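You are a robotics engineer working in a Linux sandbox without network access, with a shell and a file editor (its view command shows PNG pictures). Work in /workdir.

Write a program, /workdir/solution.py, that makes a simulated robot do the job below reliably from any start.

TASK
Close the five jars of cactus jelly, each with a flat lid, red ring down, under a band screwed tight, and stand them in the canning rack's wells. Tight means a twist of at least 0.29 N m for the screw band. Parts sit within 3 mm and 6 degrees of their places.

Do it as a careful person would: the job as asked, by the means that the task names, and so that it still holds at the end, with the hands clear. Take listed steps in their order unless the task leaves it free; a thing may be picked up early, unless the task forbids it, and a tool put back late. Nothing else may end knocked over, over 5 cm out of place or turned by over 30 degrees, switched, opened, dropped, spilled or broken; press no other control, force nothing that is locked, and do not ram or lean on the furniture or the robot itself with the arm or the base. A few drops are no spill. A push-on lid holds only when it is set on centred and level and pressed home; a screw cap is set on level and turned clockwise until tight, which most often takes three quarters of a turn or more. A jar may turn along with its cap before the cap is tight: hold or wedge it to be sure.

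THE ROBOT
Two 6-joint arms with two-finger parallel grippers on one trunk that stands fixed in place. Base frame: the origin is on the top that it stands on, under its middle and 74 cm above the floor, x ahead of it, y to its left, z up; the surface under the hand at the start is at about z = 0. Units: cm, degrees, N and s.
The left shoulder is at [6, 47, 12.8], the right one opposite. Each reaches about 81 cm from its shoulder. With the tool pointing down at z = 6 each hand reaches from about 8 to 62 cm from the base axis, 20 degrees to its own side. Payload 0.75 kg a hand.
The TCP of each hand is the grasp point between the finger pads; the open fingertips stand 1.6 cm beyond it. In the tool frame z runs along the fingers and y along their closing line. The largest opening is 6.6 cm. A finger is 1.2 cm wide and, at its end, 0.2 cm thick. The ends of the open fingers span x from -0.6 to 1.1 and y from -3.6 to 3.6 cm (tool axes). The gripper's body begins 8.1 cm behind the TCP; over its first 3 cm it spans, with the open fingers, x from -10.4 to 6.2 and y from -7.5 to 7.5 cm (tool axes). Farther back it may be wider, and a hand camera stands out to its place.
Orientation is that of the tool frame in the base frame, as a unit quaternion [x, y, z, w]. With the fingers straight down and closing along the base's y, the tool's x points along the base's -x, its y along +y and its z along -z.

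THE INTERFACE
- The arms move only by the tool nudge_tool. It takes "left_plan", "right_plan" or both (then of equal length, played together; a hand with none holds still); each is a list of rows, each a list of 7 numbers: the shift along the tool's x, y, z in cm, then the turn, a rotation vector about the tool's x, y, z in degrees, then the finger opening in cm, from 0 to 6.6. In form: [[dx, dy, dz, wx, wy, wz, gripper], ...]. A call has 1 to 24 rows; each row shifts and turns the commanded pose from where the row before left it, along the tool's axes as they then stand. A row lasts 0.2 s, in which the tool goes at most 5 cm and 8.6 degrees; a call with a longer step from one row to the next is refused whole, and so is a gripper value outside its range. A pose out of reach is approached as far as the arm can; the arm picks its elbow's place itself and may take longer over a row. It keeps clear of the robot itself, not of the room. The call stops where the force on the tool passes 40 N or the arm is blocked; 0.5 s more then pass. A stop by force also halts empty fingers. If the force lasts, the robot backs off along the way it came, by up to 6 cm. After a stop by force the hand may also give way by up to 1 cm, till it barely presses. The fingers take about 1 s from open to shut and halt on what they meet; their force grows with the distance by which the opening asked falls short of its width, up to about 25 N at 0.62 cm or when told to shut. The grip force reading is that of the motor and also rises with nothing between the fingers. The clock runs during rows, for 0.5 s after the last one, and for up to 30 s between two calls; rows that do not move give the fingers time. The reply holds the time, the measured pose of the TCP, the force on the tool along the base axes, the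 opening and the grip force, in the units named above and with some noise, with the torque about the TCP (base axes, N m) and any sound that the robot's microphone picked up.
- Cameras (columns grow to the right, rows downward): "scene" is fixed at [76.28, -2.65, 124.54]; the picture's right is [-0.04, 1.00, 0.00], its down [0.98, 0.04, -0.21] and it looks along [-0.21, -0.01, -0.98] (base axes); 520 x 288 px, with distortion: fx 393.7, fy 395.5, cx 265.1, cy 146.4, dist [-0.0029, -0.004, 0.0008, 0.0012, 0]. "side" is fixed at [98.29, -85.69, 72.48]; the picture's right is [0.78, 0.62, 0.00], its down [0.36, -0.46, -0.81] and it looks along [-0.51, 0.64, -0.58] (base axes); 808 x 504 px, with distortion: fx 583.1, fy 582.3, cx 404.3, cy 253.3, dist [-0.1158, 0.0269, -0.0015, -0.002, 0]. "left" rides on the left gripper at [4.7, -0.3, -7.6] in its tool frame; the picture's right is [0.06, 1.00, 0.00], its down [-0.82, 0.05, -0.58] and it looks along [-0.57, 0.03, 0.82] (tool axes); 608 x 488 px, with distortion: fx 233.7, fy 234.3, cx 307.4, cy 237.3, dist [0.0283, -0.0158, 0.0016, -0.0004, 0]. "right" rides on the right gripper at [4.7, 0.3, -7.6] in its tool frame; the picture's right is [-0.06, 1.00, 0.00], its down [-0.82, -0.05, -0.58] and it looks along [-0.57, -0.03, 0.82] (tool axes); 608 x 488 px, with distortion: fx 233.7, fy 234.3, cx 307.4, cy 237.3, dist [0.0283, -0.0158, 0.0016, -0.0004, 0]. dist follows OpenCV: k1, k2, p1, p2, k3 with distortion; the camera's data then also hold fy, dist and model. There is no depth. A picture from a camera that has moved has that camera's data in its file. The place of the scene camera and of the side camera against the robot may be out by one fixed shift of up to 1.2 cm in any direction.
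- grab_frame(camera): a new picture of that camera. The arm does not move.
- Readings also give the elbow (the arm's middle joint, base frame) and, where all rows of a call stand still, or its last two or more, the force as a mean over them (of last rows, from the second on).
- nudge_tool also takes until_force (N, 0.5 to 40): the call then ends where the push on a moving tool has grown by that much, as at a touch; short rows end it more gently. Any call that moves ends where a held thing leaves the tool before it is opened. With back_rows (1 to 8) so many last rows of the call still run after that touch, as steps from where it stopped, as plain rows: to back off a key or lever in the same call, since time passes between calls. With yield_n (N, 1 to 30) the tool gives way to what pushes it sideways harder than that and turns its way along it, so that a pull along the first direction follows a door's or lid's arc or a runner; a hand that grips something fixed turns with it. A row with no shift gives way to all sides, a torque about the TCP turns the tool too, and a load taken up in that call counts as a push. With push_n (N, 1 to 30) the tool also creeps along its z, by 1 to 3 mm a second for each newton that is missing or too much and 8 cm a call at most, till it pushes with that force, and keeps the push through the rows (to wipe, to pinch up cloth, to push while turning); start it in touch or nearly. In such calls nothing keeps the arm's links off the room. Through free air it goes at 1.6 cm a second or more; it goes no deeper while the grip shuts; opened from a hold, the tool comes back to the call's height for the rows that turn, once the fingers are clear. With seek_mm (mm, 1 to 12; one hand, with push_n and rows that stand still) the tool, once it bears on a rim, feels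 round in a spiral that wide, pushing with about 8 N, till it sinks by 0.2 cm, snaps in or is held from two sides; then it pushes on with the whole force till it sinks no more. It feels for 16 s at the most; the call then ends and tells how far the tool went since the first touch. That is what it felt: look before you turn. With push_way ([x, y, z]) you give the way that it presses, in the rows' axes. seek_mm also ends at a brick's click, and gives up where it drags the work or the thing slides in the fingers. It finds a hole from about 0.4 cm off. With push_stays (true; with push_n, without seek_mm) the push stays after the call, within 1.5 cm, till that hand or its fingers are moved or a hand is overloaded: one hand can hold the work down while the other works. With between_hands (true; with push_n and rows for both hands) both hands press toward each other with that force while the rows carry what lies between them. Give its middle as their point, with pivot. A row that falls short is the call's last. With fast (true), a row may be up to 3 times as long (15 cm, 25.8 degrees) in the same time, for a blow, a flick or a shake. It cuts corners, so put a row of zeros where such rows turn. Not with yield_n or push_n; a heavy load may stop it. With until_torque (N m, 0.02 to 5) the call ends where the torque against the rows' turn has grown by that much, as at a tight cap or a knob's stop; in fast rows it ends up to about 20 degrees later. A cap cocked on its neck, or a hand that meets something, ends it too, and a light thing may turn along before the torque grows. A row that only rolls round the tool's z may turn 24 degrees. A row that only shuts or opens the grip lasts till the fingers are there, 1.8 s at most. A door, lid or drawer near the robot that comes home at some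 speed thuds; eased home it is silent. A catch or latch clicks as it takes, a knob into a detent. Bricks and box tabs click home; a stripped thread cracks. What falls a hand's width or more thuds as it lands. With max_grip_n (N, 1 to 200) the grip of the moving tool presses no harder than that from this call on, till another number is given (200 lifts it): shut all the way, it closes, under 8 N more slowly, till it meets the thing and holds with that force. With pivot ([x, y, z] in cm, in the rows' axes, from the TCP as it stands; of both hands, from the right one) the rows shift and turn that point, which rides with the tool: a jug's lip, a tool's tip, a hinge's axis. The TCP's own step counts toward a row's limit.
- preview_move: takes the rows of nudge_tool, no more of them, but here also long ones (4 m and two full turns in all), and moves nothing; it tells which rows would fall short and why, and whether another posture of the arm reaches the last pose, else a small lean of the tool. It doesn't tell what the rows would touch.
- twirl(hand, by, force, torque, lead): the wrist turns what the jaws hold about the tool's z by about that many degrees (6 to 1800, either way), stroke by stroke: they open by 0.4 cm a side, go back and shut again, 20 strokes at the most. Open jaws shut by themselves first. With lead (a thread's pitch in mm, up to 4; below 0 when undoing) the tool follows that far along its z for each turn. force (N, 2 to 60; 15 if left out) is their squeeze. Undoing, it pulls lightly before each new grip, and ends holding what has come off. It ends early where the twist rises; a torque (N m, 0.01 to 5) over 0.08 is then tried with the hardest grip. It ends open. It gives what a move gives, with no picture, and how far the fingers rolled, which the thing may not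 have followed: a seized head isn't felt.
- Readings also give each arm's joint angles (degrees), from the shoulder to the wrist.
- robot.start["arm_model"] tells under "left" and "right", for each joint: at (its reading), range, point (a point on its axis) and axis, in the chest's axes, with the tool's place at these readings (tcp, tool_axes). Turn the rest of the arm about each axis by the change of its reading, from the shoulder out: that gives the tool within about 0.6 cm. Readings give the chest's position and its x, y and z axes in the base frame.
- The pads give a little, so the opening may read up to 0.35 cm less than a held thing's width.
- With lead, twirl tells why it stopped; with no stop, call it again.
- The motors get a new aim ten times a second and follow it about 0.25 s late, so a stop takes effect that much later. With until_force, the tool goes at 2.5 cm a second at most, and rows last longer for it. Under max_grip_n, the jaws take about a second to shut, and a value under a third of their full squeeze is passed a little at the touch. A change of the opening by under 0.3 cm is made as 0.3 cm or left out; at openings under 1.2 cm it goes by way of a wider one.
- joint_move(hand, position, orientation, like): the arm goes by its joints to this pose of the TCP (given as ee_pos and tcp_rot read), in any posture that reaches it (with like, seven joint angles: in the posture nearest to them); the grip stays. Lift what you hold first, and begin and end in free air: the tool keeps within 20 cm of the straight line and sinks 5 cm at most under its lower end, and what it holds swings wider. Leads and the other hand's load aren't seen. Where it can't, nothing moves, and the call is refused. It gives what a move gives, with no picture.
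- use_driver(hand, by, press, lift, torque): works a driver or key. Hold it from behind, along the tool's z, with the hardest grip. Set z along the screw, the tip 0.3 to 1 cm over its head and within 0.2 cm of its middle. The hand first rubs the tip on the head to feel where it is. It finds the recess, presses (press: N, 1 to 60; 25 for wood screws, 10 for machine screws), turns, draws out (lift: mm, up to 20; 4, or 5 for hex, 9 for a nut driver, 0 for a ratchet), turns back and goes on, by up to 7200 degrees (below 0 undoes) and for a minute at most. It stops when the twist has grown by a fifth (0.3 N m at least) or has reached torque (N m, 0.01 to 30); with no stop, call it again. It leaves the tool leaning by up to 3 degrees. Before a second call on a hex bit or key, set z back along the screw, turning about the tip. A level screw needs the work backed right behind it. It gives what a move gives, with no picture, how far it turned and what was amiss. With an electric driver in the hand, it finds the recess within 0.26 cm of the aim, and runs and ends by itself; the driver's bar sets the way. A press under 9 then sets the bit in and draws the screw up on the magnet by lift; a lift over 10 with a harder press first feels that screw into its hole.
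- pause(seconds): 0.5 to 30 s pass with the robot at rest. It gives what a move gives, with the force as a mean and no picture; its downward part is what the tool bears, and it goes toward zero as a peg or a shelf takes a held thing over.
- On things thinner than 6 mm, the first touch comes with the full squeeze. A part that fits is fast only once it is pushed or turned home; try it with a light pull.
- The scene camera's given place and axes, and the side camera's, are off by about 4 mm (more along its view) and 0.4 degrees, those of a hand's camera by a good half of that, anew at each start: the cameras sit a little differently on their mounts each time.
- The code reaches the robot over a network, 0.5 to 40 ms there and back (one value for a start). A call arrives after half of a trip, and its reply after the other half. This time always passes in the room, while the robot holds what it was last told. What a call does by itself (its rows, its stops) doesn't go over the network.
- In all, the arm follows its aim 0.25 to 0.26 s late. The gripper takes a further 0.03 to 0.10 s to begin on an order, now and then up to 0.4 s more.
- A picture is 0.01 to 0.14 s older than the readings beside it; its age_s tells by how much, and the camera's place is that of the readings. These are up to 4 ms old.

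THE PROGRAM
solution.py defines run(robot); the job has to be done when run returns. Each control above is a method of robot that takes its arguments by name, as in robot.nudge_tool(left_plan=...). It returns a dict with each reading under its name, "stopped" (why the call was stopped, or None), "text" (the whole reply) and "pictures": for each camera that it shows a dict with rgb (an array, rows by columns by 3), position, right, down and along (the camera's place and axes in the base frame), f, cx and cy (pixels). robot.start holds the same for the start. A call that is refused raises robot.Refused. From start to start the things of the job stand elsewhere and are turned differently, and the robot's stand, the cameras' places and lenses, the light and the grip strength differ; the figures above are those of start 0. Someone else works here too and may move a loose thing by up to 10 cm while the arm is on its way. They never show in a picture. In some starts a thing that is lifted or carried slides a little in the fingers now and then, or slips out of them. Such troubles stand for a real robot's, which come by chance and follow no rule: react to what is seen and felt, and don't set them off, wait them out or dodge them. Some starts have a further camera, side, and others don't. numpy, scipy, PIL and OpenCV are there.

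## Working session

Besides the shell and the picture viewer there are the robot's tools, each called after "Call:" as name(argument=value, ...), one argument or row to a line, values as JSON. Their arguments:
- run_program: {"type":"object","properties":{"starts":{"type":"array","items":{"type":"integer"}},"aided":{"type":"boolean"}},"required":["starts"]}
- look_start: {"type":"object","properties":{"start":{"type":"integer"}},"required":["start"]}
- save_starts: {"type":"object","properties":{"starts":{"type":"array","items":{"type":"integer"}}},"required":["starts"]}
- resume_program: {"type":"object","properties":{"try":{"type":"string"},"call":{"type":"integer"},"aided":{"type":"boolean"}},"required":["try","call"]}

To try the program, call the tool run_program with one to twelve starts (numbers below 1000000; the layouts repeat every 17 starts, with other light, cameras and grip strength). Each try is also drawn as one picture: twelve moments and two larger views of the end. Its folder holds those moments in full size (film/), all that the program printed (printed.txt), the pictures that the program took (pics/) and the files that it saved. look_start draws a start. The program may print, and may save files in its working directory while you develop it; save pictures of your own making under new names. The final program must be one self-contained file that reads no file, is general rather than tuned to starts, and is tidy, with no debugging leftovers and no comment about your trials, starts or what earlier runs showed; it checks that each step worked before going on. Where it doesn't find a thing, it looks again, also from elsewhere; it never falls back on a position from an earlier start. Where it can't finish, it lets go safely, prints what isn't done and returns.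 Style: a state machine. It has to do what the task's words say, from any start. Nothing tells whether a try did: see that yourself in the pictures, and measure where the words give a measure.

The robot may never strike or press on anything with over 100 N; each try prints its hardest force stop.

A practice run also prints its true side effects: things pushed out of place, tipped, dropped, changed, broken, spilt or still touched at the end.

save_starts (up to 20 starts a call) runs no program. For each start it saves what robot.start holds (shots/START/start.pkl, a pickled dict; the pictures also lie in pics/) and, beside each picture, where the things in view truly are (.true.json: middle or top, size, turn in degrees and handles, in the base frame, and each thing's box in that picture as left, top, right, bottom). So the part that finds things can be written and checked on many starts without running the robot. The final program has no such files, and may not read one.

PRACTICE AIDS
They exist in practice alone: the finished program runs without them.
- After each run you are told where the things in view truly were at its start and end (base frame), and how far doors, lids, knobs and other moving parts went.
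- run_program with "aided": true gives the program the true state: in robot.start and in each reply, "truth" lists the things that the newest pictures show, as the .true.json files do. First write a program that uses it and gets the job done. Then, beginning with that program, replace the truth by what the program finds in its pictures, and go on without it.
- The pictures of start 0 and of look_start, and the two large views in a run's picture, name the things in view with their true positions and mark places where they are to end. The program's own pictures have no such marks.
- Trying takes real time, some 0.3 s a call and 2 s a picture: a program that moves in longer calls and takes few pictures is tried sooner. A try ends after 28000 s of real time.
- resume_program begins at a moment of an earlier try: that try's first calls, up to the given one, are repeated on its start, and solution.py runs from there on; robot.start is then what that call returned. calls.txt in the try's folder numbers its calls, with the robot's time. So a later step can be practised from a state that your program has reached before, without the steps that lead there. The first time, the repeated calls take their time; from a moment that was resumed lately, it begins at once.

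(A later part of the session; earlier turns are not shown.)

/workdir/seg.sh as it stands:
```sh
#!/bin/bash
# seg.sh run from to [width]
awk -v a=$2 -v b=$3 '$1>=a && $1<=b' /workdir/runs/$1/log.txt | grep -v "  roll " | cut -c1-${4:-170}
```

View /workdir/runs/109_start240/film.png

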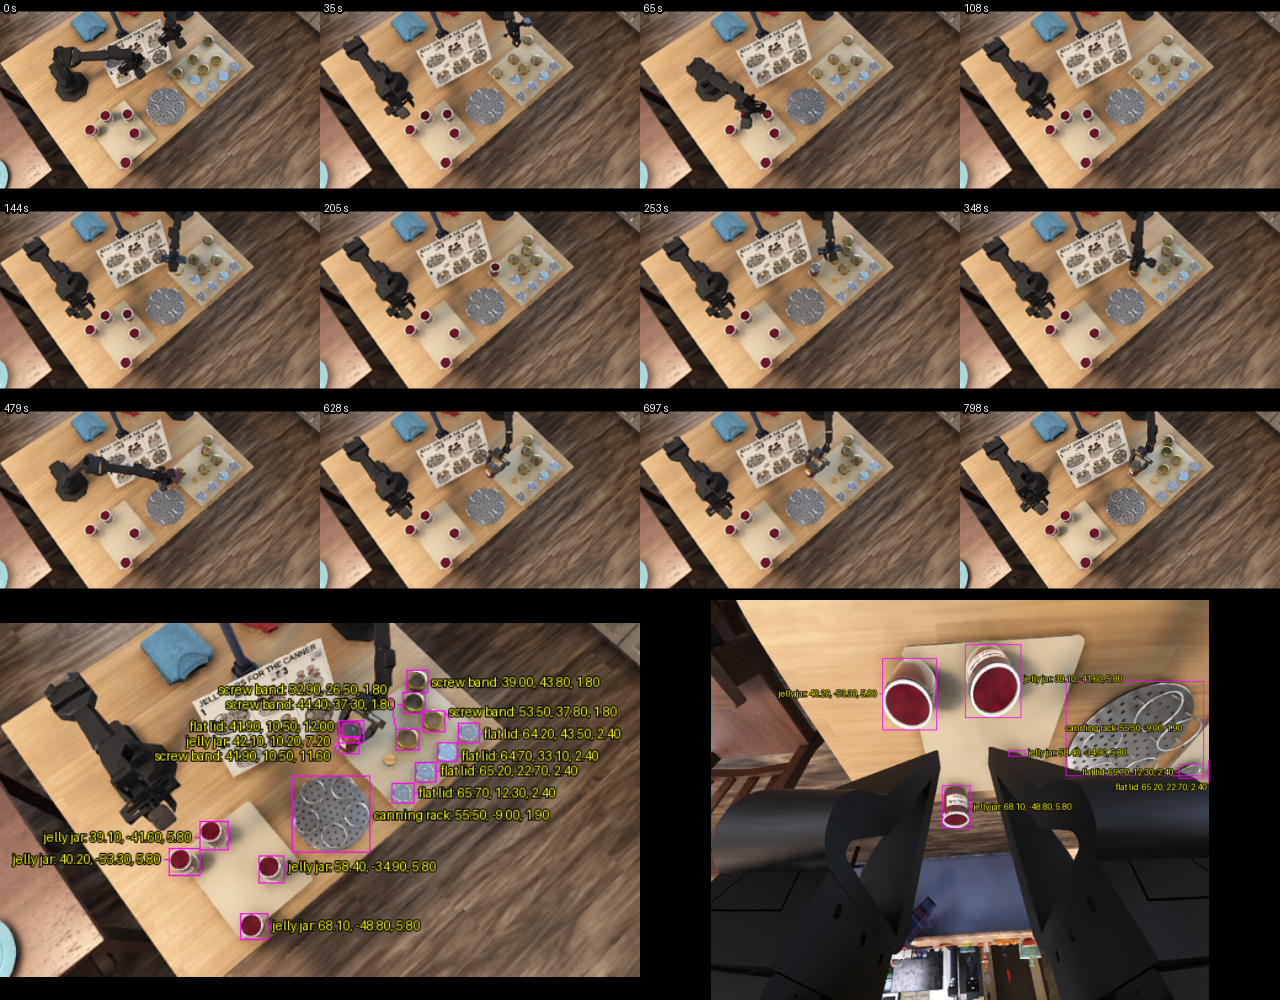

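View /workdir/w/a.png

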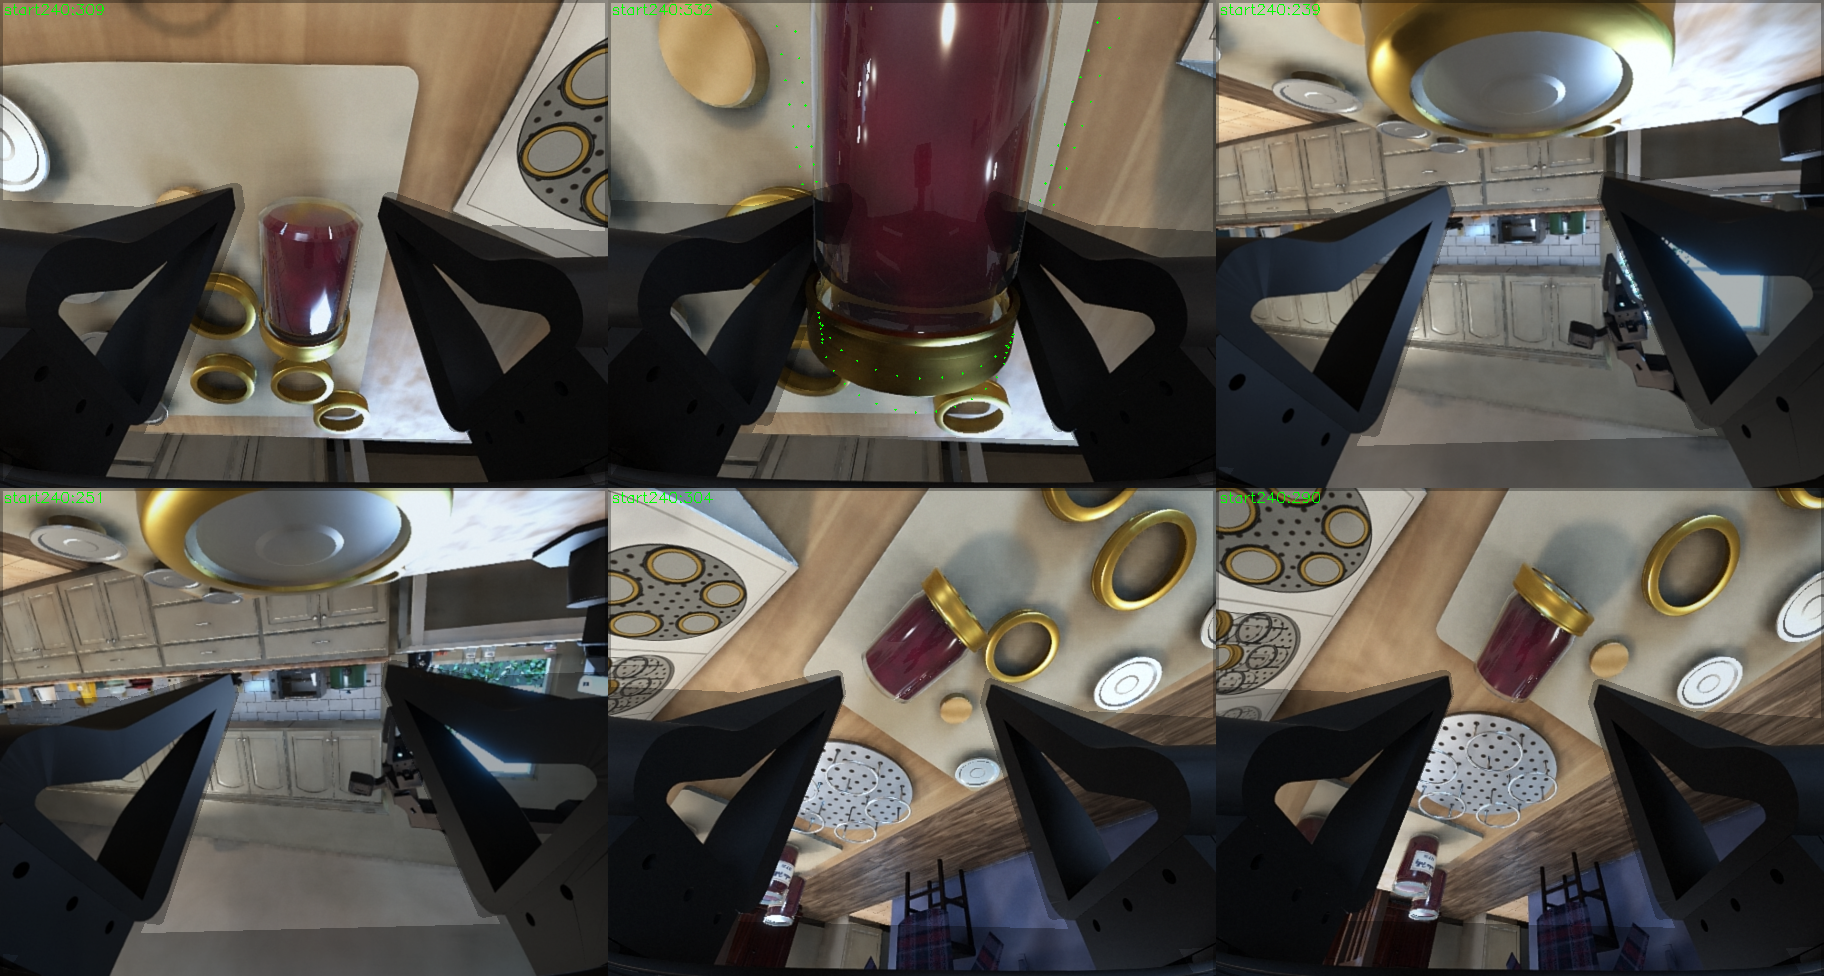

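```bash
cd /workdir && sed -n '/^class Feel/,/^def run/p' src/f_job.py | cut -c1-200; grep -n "" runs/109_start239/calls.txt | sed -n '432,452p' | cut -c1-260; awk '$1>=433 && $1<=450' runs/109_start239/log.txt | cut -c1-700
```

```text
class Feel:
    """What turning loose bands has shown: the twist that friction takes, and how far a band's axis is from where it is seen."""

    def __init__(self):
        self.twists, self.offset = [], np.zeros(3)

    @property
    def free_twist(self):
        return np.median(self.twists or 0.15)

    def find_axis(self, misses):
        """Fingertips that stand off a band's middle are carried round its axis. The misses are given by the roll."""
        circle = np.c_[np.ones(len(misses)), np.exp(-1j * RADIAN * np.array(list(misses)))]
        axis = np.linalg.lstsq(circle, np.array(list(misses.values())) @ [1, 1j, 0], rcond=None)[0][0]
        self.offset = np.clip(self.offset + [axis.real, axis.imag, 0], -0.3, 0.3)


class Stroke:
    """Turns a band by friction: the open fingertips press on its flange while the wrist rolls."""

    POINT, OPENING, DEPTH = np.array([0.2, 0.0, TIP_Z]), 6.25, 0.0
    FIRST, LAST, LIGHT, FIRM = -162.0, 160.0, 18.0, 28.0

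    def __init__(self, arm, band, jar, feel, stride):
        self.arm, self.jar, self.feel, self.centre, self.yaw = arm, jar, feel, band.centre, arm.facing(band.centre)
        self.roll, self.stride, self.force, self.lopsided = self.FIRST, stride, 0.0, 0.0
        self.shift, self.tilt, self.miss = np.zeros((3, 3))

    @property
    def going(self):
        """Whether the fingertips are still in their place and the band can do with more."""
        return self.roll < self.LAST and size(self.miss[:2]) < 0.65 and twist_of(self.jar.twists) < TIGHT + 0.08

    def command(self, roll, force):
        arm, r = self.arm, to_matrix(self.tilt) @ attitude(self.yaw, 0.0, roll)
        near = arm.q + np.eye(6)[5] * (self.roll - roll) * np.sign(arm.model.axes[5, 2])
        q = arm.model.solve(self.centre + self.shift - r @ self.POINT, r, near, self.POINT)[0]
        return q + arm.lead(q, np.array([0, 1, 1, 0, 0, 0]) * min(force / 4, 1), force)

    def step(self, by, force):
        """Rolls on, then trims the pose by what is felt. Gives the twist against the roll."""
        arm, count = self.arm, max(2, int(abs(by) / 8) + 1)
        commands = [self.command(self.roll + by * k / count, self.force + (force - self.force) * k / count) for k in range(1, count + 1)]
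        arm.send(commands + commands[-1:] * 3)
        self.roll, self.force = self.roll + by, force
        (p, r), torque = arm.pose, arm.read("ft_torque")
        self.miss, self.lopsided = p + r @ self.POINT - self.centre, torque @ r[:, 0]
        self.tilt += 0.3 * r[:, 0] * self.lopsided
        self.shift = np.r_[self.shift[:2] - 0.3 * self.miss[:2], self.miss[2]]
        log("  roll %4d %2d" % (self.roll, force), "e", self.miss, "F", arm.read("contact_force"), "T", torque @ r, "w %.2f" % arm.width, angles(self))  # DEV
        return -float(torque @ r[:, 2])

    def press(self):
        arm, r = self.arm, attitude(self.yaw, 0.0, self.FIRST)
        arm.travel(self.POINT, self.centre + 3 * UP, r, exact=0.15)
        band = locate(arm.look(), "band", self.centre, UP, 1.0, 0.5, 3.0)
        log("band", band.centre - self.centre, band.quality)  # DEV
        if not seen_well(band):
            raise Trouble("the band is not where it was")
        self.centre = band.centre + self.feel.offset
        arm.fingers(self.OPENING)
        arm.put(self.POINT, self.centre + 0.6 * UP, step=0.8, exact=0.06)
        arm.put(self.POINT, self.centre - self.DEPTH * UP, step=0.2, learn=False)
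        self.jar.strokes += 1
        self.step(0, 8.0)
        self.step(0, self.LIGHT)

    def lift(self):
        self.step(0, 0.0)
        self.arm.put(self.POINT, self.centre + 3 * UP, attitude(self.yaw, 0.0, self.roll), step=1.0)

    def turn(self):
        """Where the band is stiff, the hand goes on in short steps and presses harder."""
        twists, feel, first = self.jar.twists, self.feel, self.jar.strokes == 1
        misses, firm_steps, most = {}, 2 * bool(twists), len(twists) + 10
        while self.going and len(twists) < most:
            twist = self.step(min(10 if firm_steps else self.stride, self.LAST - self.roll), self.FIRM if firm_steps else self.LIGHT)
            firm_steps = max(firm_steps - 1, 0)
            if first and self.roll < self.FIRST + 130:
                feel.twists.append(twist)
            elif twist > feel.free_twist + 0.12:
                twists.append(twist - feel.free_twist)
                firm_steps = 2
            if not twists:
                misses[self.roll] = self.miss
        if first and len(misses) > 4:
            feel.find_axis(misses)


class WedgedStroke(Stroke):
    """The fingertips press on the lid, inside the flange, and are spread against the flange's edge."""

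    POINT, OPENING, DEPTH = PAD, 4.6, 0.2

    def turn(self):
        for count in range(10):
            self.step(3, self.FIRM)
            if count and abs(self.lopsided) < 0.35:
                self.arm.fingers(6.0)
                while self.going and self.roll < self.FIRST + 100 and self.arm.width < 5.3:
                    self.jar.twists.append(self.step(6, self.FIRM) - self.feel.free_twist)
                self.arm.fingers(self.OPENING)
                break


def run(robot):
432:432 673.9 s nudge_tool
433:433 674.0 s grab_frame
434:434 675.3 s nudge_tool
435:435 676.6 s nudge_tool
436:436 677.3 s nudge_tool
437:437 678.1 s nudge_tool
438:438 679.4 s nudge_tool
439:439 680.9 s nudge_tool
440:440 682.5 s nudge_tool
441:441 684.0 s nudge_tool
442:442 685.5 s nudge_tool
443:443 687.1 s nudge_tool
444:444 688.6 s nudge_tool
445:445 690.1 s nudge_tool
446:446 691.7 s nudge_tool
447:447 693.2 s nudge_tool
448:448 694.9 s nudge_tool
449:449 696.5 s nudge_tool
450:450 697.4 s nudge_tool
451:451 698.1 s nudge_tool
452:452 700.2 s nudge_tool
433 band [ 0.04 -0.18  0.08] 0.726775956284153
439   roll -162  8 e [-0.02 -0.04  0.03] F [-2.4  1.6 10.3] T [-0.13  0.2  -0.01] w 6.29 
440   roll -162 18 e [-0.01 -0.03  0.03] F [ 3.2 -3.2 18.4] T [-0.21  0.07  0.05] w 6.29 
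441   roll -147 18 e [-0.06 -0.03  0.01] F [-0.1  0.  17.3] T [-0.17 -0.01 -0.11] w 6.29 
442   roll -132 18 e [-0.11 -0.03 -0.01] F [ 1.5 -1.4 19. ] T [-0.26 -0.06 -0.14] w 6.29 
443   roll -117 18 e [-0.07 -0.05 -0.04] F [-0.3 -1.3 18.2] T [-0.24  0.04 -0.16] w 6.29 
444   roll -102 18 e [-0.11 -0.03 -0.06] F [-2.6  1.5 17.4] T [-0.12 -0.07 -0.13] w 6.29 
445   roll  -87 18 e [-0.13 -0.02 -0.07] F [-2.9  2.5 15.6] T [-0.09 -0.11 -0.15] w 6.29 
446   roll  -72 18 e [-0.15 -0.02 -0.1 ] F [-4.5  3.1 17.4] T [-0.27 -0.17 -0.1 ] w 6.29 
447   roll  -57 18 e [-0.16 -0.   -0.13] F [ 2.3 -3.4 21.2] T [-0.59  0.09 -0.13] w 6.29 
448   roll  -42 18 e [-0.15 -0.   -0.15] F [ 0.   0.1 18. ] T [-0.31 -0.13 -0.17] w 6.29 
449   roll  -27 18 e [-0.15  0.01 -0.17] F [-7.1  4.5 17.9] T [-0.12 -0.11 -0.13] w 6.29 
450   ! stop 450 ['left_ee_pos: [40.84, 11.34, 12.84]', 'left_contact_force: [0.0, 2.0, 0.2]', 'left_gripper_width: 6.32', 'left_elbow: [20.9, 32.4, 35.2]', "left joints allow a turn about the tool's z of: [200.0, -140.0]", 'stopped in row 2 (left hand): the force on the tool passed its limit at 91 N (the readings are from after the stop); the commanded pose is now the measured one'] 5
450 Trouble: stopped in row 2 (left hand): the force on the tool passed its limit at 91 N (the readings are from after the stop)
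450 == regroup t 697 real 1022
```

```bash
cd /workdir && ./seg.sh 109_start253 556 692 150 | grep -v "next_step\|regroup" | awk '!/push \[/ || /True/' | cut -c1-140 | head -150
```

```text
556 == stow t 882 real 1390
556 route 0.0 False 4 1.04
557   ! stop 557 ['left_ee_pos: [42.35, 4.73, 13.69]', 'left_contact_force: [0.8, 0.2, -1.4]', 'left_gripper_width: 4.99', 'left_elbow: [14.
557 Trouble: stopped in row 9 (left hand): the held thing left the tool
559 == find_work t 888 real 1399
561 look left [39.16  7.36  4.  ] None
561 found lying closed jar [31.73 -1.61  3.5 ] lean 90.0 q 0.58 0.66 
561 == stand_up t 891 real 1403
563 lying lying closed jar [31.95 -1.35  3.5 ] lean 90.0 q 0.52 1.00 
563 == push_clear t 894 real 1407
563 push [ 0.98 -0.21  0.  ] 0.0 gain -2.98 (True, -2.855612201207453)
563 push [ 0.98 -0.21  0.  ] -3.7 gain -1.48 (True, -1.2960475171604213)
563 push [-0.98  0.21 -0.  ] 0.0 gain -4.40 (True, -4.09928605666748)
563 push [-0.98  0.21 -0.  ] 3.7 gain -3.71 (True, -3.610290436374118)
563 push [-0.98  0.21 -0.  ] -3.7 gain -3.21 (True, -2.914177738735689)
563 push [-0.21 -0.98  0.  ] 0.0 gain -3.96 (True, -3.6578230650881283)
563 push [ 0.21  0.98 -0.  ] 0.0 gain -1.43 (True, -1.1323901710542643)
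569 pushed right [-0.05  0.01 -0.04] [-0.4  1.1  3. ]
572 pushed right [ 2.2  -1.47 -0.04] [ -3.5 -13.7   0.8]
573 pushed right [ 0.47 -0.23  0.22] [ 7.6  8.8 -1. ]
573 == find_work t 929 real 1458
576 look left [34.16  8.92  4.  ] None
576 found lying closed jar [34.26  3.16  3.5 ] lean 90.0 q 0.60 0.93 
576 == stand_up t 937 real 1469
578 lying lying closed jar [34.31  2.99  3.5 ] lean 90.0 q 0.40 1.00 
578 == push_clear t 940 real 1472
578 push [ 0.98  0.2  -0.  ] 0.0 gain -1.56 (True, -1.3409821482446422)
578 push [ 0.98  0.2  -0.  ] 3.7 gain -1.47 (True, -1.2793057024799923)
578 push [-0.98 -0.2   0.  ] 0.0 gain -4.19 (True, -3.890904036751425)
578 push [-0.98 -0.2   0.  ] 3.7 gain -2.59 (True, -2.2939489167182483)
578 push [-0.98 -0.2   0.  ] -3.7 gain -3.26 (True, -2.955949961237442)
578 push [ 0.2  -0.98  0.  ] 0.0 gain -2.75 (True, -2.454469831107739)
578 push [-0.2   0.98 -0.  ] 0.0 gain -1.96 (True, -1.6627094087589964)
582 pushed left [-0.08 -0.05  0.41] [ 0.7 -1.   5.6]
584 pushed left [-1.73 -1.72  0.92] [-10.8   3.8   6.1]
585 pushed left [ 0.09 -0.14 -0.04] [ 5.9 -8.4 -1.5]
585 == find_work t 964 real 1502
588 look left [34.55  8.15  4.  ] None
588 found lying closed jar [36.87  4.28  3.5 ] lean 90.0 q 0.56 0.84 
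588 == stand_up t 971 real 1509
591 lying lying closed jar [36.95  4.18  3.5 ] lean 90.0 q 0.58 1.00 
591 == push_clear t 975 real 1513
591 push [ 0.68  0.74 -0.  ] 0.0 gain -1.47 (True, -1.168189156056466)
591 push [ 0.68  0.74 -0.  ] 3.7 gain -3.68 (True, -3.3832715041118795)
591 push [-0.68 -0.74  0.  ] 0.0 gain -4.00 (True, -3.703236838610409)
591 push [-0.68 -0.74  0.  ] 3.7 gain -3.98 (True, -3.6803228190071544)
591 push [-0.68 -0.74  0.  ] -3.7 gain -3.37 (True, -3.072765822090611)
591 push [ 0.74 -0.68  0.  ] 0.0 gain -3.57 (True, -3.3730648129131318)
591 push [-0.74  0.68 -0.  ] 0.0 gain -4.00 (True, -3.6985258301466484)
595 pushed left [-0.1   0.02 -0.14] [ 0.7 -1.   2.6]
597 pushed left [-0.76 -1.1   1.  ] [ 3.  -9.9  2.7]
598 pushed left [ 0.18 -0.14  0.12] [ 0.9 -0.3 -4.4]
598 == find_work t 1000 real 1544
601 look left [34.95  9.41  4.  ] None
601 found lying closed jar [39.04  6.26  3.5 ] lean 90.0 q 0.61 0.86 
601 == stand_up t 1006 real 1550
604 lying lying closed jar [39.09  6.27  3.5 ] lean 90.0 q 0.61 1.00 
604 == push_clear t 1010 real 1555
604 push [ 0.52  0.85 -0.  ] 0.0 gain -1.40 (True, -1.1015329332605603)
604 push [ 0.52  0.85 -0.  ] 3.7 gain -1.46 (True, -1.1558014104088585)
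604 push [ 0.52  0.85 -0.  ] -3.7 gain -1.43 (True, -1.2404868937595839)
604 push [-0.52 -0.85  0.  ] 0.0 gain -4.01 (True, -3.7056243533278304)
604 push [-0.52 -0.85  0.  ] 3.7 gain -2.66 (True, -2.359080652262639)
604 push [-0.52 -0.85  0.  ] -3.7 gain -3.51 (True, -3.213125983929329)
604 push [ 0.85 -0.52  0.  ] 0.0 gain -2.92 (True, -2.77431121753244)
604 push [-0.85  0.52 -0.  ] 0.0 gain -4.38 (True, -4.076777454994468)
608 pushed left [ 0.1  -0.07  0.27] [ 0.4 -0.7  1.2]
610 pushed left [-0.41 -1.21  1.4 ] [ 2.1 -9.1  5. ]
611 pushed left [ 0.16 -0.14  0.41] [-0.1  1.5 -3.9]
611 == find_work t 1031 real 1586
613 look left [36.11 11.02  4.  ] None
613 found lying closed jar [37.52  3.    3.5 ] lean 90.0 q 0.59 0.72 
613 == stand_up t 1034 real 1590
616 lying lying closed jar [37.66  2.95  3.5 ] lean 90.0 q 0.63 1.00 
616 == push_clear t 1038 real 1594
616 push [ 0.49  0.87 -0.  ] 0.0 gain -2.83 (True, -2.534855917874341)
616 push [ 0.49  0.87 -0.  ] 3.7 gain -3.63 (True, -3.3267442011471346)
616 push [-0.49 -0.87  0.  ] 0.0 gain -3.18 (True, -2.8803694425133655)
616 push [-0.49 -0.87  0.  ] 3.7 gain -2.11 (True, -1.8103283587572168)
616 push [-0.49 -0.87  0.  ] -3.7 gain -3.55 (True, -3.2535074523980616)
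616 push [ 0.87 -0.49  0.  ] 0.0 gain -3.72 (True, -3.6752719994502625)
616 push [-0.87  0.49 -0.  ] 0.0 gain -3.08 (True, -2.779803335259725)
619 pushed left [0.04 0.07 0.03] [ 0.6 -0.9  1.8]
621 pushed left [1.24 0.55 0.44] [-3.3  9.2  2.7]
622 pushed left [ 0.11 -0.12  0.01] [ 0.5 -0.4 -4.2]
622 == find_work t 1061 real 1627
625 look left [32.68  4.31  4.  ] None
625 found lying closed jar [36.15  1.18  3.5 ] lean 90.0 q 0.63 0.84 
625 == stand_up t 1065 real 1632
628 lying lying closed jar [36.13  1.2   3.5 ] lean 90.0 q 0.49 1.00 
628 == push_clear t 1069 real 1636
628 push [ 0.78  0.63 -0.  ] 0.0 gain -2.08 (True, -1.7797427180210208)
628 push [ 0.78  0.63 -0.  ] 3.7 gain -5.00 (True, -4.69514217120573)
628 push [-0.78 -0.63  0.  ] 0.0 gain -3.27 (True, -2.974765496570777)
628 push [-0.78 -0.63  0.  ] 3.7 gain -3.65 (True, -3.3514216374872614)
628 push [-0.78 -0.63  0.  ] -3.7 gain -3.63 (True, -3.334219807223175)
628 push [ 0.63 -0.78  0.  ] 0.0 gain -3.45 (True, -3.1949578458478527)
628 push [-0.63  0.78 -0.  ] 0.0 gain -3.62 (True, -3.336786188981193)
632 pushed left [-0.05  0.25  0.02] [ 0.4 -1.   3.1]
634 pushed left [-1.91 -1.51  0.85] [-12.7   6.    5.9]
635 pushed left [ 0.41 -0.05  0.22] [ 1.1  0.  -3.6]
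635 == find_work t 1094 real 1668
638 look left [34.93  6.66  4.  ] None
638 found lying closed jar [37.39  2.59  3.5 ] lean 90.0 q 0.55 0.83 
638 == stand_up t 1100 real 1675
641 lying lying closed jar [37.44  2.59  3.5 ] lean 90.0 q 0.53 1.00 
641 == push_clear t 1104 real 1678
641 push [ 0.74  0.67 -0.  ] 0.0 gain -1.80 (True, -1.4999999999999998)
641 push [ 0.74  0.67 -0.  ] 3.7 gain -1.95 (True, -1.6512936118907564)
641 push [ 0.74  0.67 -0.  ] -3.7 gain -1.87 (True, -1.8568197681289405)
641 push [-0.74 -0.67  0.  ] 0.0 gain -4.64 (True, -4.34321442654263)
641 push [-0.74 -0.67  0.  ] 3.7 gain -3.59 (True, -3.293710305057092)
641 push [-0.74 -0.67  0.  ] -3.7 gain -4.60 (True, -4.297276160718581)
641 push [ 0.67 -0.74  0.  ] 0.0 gain -3.72 (True, -3.4786411105247024)
641 push [-0.67  0.74 -0.  ] 0.0 gain -4.32 (True, -4.024650578839178)
645 pushed left [ 0.04  0.11 -0.07] [-0.2  0.2  2.5]
647 pushed left [-0.41 -0.35  0.92] [-2.9 -0.1  2. ]
648 pushed left [ 0.04 -0.06  0.2 ] [ 0.3  0.7 -3.8]
648 == find_work t 1128 real 1707
650 look left [35.9   7.98  4.  ] None
650 found lying closed jar [39.8  4.6  3.5] lean 90.0 q 0.58 1.00 
650 == stand_up t 1131 real 1712
653 lying lying closed jar [39.72  4.72  3.5 ] lean 90.0 q 0.48 1.00 
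653 == push_clear t 1135 real 1716
653 push [ 0.71  0.7  -0.  ] 0.0 gain -1.66 (True, -1.3600870484536218)
653 push [ 0.71  0.7  -0.  ] 3.7 gain -1.76 (True, -1.4571801312664034)
653 push [ 0.71  0.7  -0.  ] -3.7 gain -1.87 (True, -1.6151967592085463)
653 push [-0.71 -0.7   0.  ] 0.0 gain -3.83 (True, -3.526120177130051)
653 push [-0.71 -0.7   0.  ] 3.7 gain -1.98 (True, -1.6828559309880025)
653 push [-0.71 -0.7   0.  ] -3.7 gain -2.00 (True, -1.7049487860577373)
653 push [ 0.7  -0.71  0.  ] 0.0 gain -3.72 (True, -3.4163825791394373)
653 push [-0.7   0.71 -0.  ] 0.0 gain -3.09 (True, -2.832144382454678)
657 pushed left [0.03 0.03 0.11] [-0.2 -0.3  3.4]
659 pushed left [-1.17 -1.45  1.24] [-0.9 -9.2  3.8]
660 pushed left [ 0.19 -0.03  0.25] [ 1.7 -1.5 -3.8]
660 == find_work t 1157 real 1746
662 look left [37.97 10.03  4.  ] None
662 found lying closed jar [39.85  4.67  3.5 ] lean 90.0 q 0.57 1.00 
662 == stand_up t 1159 real 1750
665 lying lying closed jar [39.73  4.69  3.5 ] lean 90.0 q 0.45 1.00 
665 == push_clear t 1163 real 1754
665 push [ 0.71  0.71 -0.  ] 0.0 gain -1.69 (True, -1.3908989583505653)
665 push [ 0.71  0.71 -0.  ] 3.7 gain -1.79 (True, -1.485606692151951)
665 push [ 0.71  0.71 -0.  ] -3.7 gain -1.90 (True, -1.6464459317854092)
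665 push [-0.71 -0.71  0.  ] 0.0 gain -3.87 (True, -3.5692702799367413)
665 push [-0.71 -0.71  0.  ] 3.7 gain -2.03 (True, -1.7280565084369754)
665 push [-0.71 -0.71  0.  ] -3.7 gain -2.05 (True, -1.7469704723636041)
665 push [ 0.71 -0.71  0.  ] 0.0 gain -3.72 (True, -3.4163825791394373)
665 push [-0.71  0.71 -0.  ] 0.0 gain -3.24 (True, -2.97527983817517)
668 pushed left [-0.01  0.2   0.18] [ 0.8 -0.5  2.9]
```

```bash
cd /workdir && ls && wc -l src/*.py && grep -n "^def \|^class \|    def " src/f_job.py
```

```text
__pycache__
an1.py
an2.py
an3.py
an4.py
an5.py
an6.py
build.py
ctl.py
dev.py
devbuild.py
dv.sh
e1.py
e10.py
e11.py
e12.py
e2.py
e20.py
e200.py
e201.py
e202.py
e21.py
e22.py
e3.py
e4.py
e5.py
e6.py
e7.py
e8.py
e9.py
ed.py
exp.py
kin.py
ld.py
lib.py
log.txt
mont.py
multi.py
off.py
old
p.py
p1.py
p2.py
p3.py
p4.py
p5.py
p6.py
p7.py
p8.py
p9.py
pics
plot.py
runs
seg.sh
shots
solution.py
src
start0
t1.py
t10.py
t100.py
t101.py
t102.py
t103.py
t104.py
t105.py
t11.py
t12.py
t13.py
t14.py
t15.py
t16.py
t17.py
t18.py
t19.py
t2.py
t20.py
t21.py
t22.py
t3.py
t30.py
t31.py
t32.py
t33.py
t34.py
t35.py
t36.py
t37.py
t38.py
t39.py
t4.py
t40.py
t41.py
t42.py
t43.py
t44.py
t45.py
t5.py
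t50.py
t51.py
t52.py
t53.py
t54.py
t55.py
t56.py
t57.py
t58.py
t59.py
t6.py
t60.py
t61.py
t62.py
t63.py
t64.py
t65.py
t66.py
t67.py
t68.py
t69.py
t7.py
t70.py
t71.py
t72.py
t73.py
t74.py
t75.py
t76.py
t77.py
t78.py
t79.py
t8.py
t80.py
t81.py
t82.py
t83.py
t84.py
t85.py
t86.py
t87.py
t88.py
t89.py
t9.py
t90.py
t91.py
t92.py
t93.py
vis.py
w
x1.py
    96 src/a_base.py
   427 src/b_vision.py
   489 src/c_arm.py
   106 src/d_find.py
   171 src/e_room.py
  1305 src/f_job.py
    61 src/z_dev.py
  2655 total
25:class Grip:
30:    def __init__(self, point, offset, r, stops=((0.0, 0.0), (0.0, 3.0)), up=UP):
36:def lid_grips(yaw, normal, height):
46:def band_grips(yaw, normal):
53:def neck_grips(yaw, pitch):
57:def mouth_grips(jar):
72:def body_grips(floor, jar):
85:class Push:
88:    def __init__(self, jar, way, along=0.0):
92:    def outcome(self, floor):
99:    def grips(self, yaw):
111:def pushes_on(jar):
118:def root_grips(yaw, pitch, up=UP, stops=((0.0, 0.0), (0.0, 4.6))):
123:def ring_hooks(way, yaw):
131:def crowding(gap):
136:def cost(moves):
140:def twist_of(readings):
145:def levelled(r, held):
150:def seen_well(part, quality=0.4):
154:class Work(Part):
158:    def __init__(self, centre):
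164:    def closed(self):
168:class Job:
171:    def __init__(self, robot):
184:    def run(self, state):
194:    def change(self):
200:    def make_way_for(self, arm):
206:    def scene(self):
209:    def domain(self, arm):
213:    def loose(self, kind):
216:    def missing(self, kind):
223:    def notice(self, shot, kinds):
243:    def lose(self, jar):
249:    def lying_in(self, shot, kind, taken):
255:    def search(self, arm):
264:    def calibrate(self, arm):
290:    def examine(self, shot, part, reach=2.5):
301:    def measure_hold(self, arm, shot):
322:    def check_hold(self, arm):
328:    def top_in(self, shot, reach):
341:    def top_of_work(self, arm):
353:    def place_work(self, at, lost=False):
364:    def room_for(self, arm, part, grip, spare=()):
373:    def best_grip(self, arm, parts, grips, spare=(), enough=0.75 * BERTH):
387:    def jar_in(self, well):
390:    def waiting_jars(self):
394:    def gaps_round(self, jar):
408:    def plan(self, closed_jar=None, stands_in=None):
418:        def move(source, well, filled):
425:        def filling(well, filled):
435:    def room_to_deliver(self, arm, spot, pitch):
439:    def station_cost(self, spot):
446:    def bands_near(self, spot):
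449:    def free_spot(self, arm):
456:    def carrying_attitude(self, arm, place):
469:    def survey(self):
482:    def choose_station(self):
490:    def draw_rack(self):
494:        def drawn(ring):
497:        def cost_after(ring):
520:    def next_step(self):
539:    def set_down(self, arm, spot):
541:        def top(r):
553:    def leave(self, arm, spot=None):
568:    def check_release(self, arm, held, load, spot):
579:    def put_aside(self):
585:    def look_for_jars(self):
591:    def arms_by_distance(self, place):
594:    def places_to_look(self):
611:    def find_work(self):
633:    def examine_lying(self, shot, jar, reach):
643:    def stand_up(self, jar):
657:    def ways_to_take(self, jar):
662:    def gain_by(self, push):
672:    def push_clear(self, jar):
701:    def raise_by_neck(self, arm, jar):
728:    def take_by_body(self, arm, jar):
757:    def upend(self, arm, spot):
759:        def grips(_):
789:    def take_jar(self):
794:        def grips(jar):
817:    def bring_jar(self, arm, back=False):
832:    def inspect_station(self):
867:    def choose(self, kind, part, grips):
875:    def under(self, part):
879:    def recheck(self, part, reach=2.5):
887:    def take_lid(self, lid=None):
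888:        def grips(lid):
923:    def nudge_lid(self, lid):
925:        def nudges(lid):
944:    def over_jar(self, kind):
957:    def lower_on_jar(self, height, above, beside=0.0):
966:    def set_lid(self):
973:    def take_band(self, band=None, then=None):
974:        def grips(band):
994:    def set_band(self):
1008:    def tighten(self, band):
1028:    def take_closed_jar(self, well, arm, pitch):
1037:    def right_closed_jar(self):
1053:    def lift_closed_jar(self, arm, grip, pitch):
1075:    def check_rack(self, arm, well):
1093:    def move_rack(self, rack):
1098:    def stow(self, arm, well, pitch):
1124:    def inspect_closed_jar(self):
1145:    def recover(self, trouble):
1155:    def regroup(self):
1177:    def take_stock(self):
1184:    def finish(self):
1191:    def report(self):
1198:class Feel:
1201:    def __init__(self):
1205:    def free_twist(self):
1208:    def find_axis(self, misses):
1215:class Stroke:
1221:    def __init__(self, arm, band, jar, feel, stride):
1227:    def going(self):
1231:    def command(self, roll, force):
1237:    def step(self, by, force):
1250:    def press(self):
1265:    def lift(self):
1269:    def turn(self):
1287:class WedgedStroke(Stroke):
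1292:    def turn(self):
1303:def run(robot):
```

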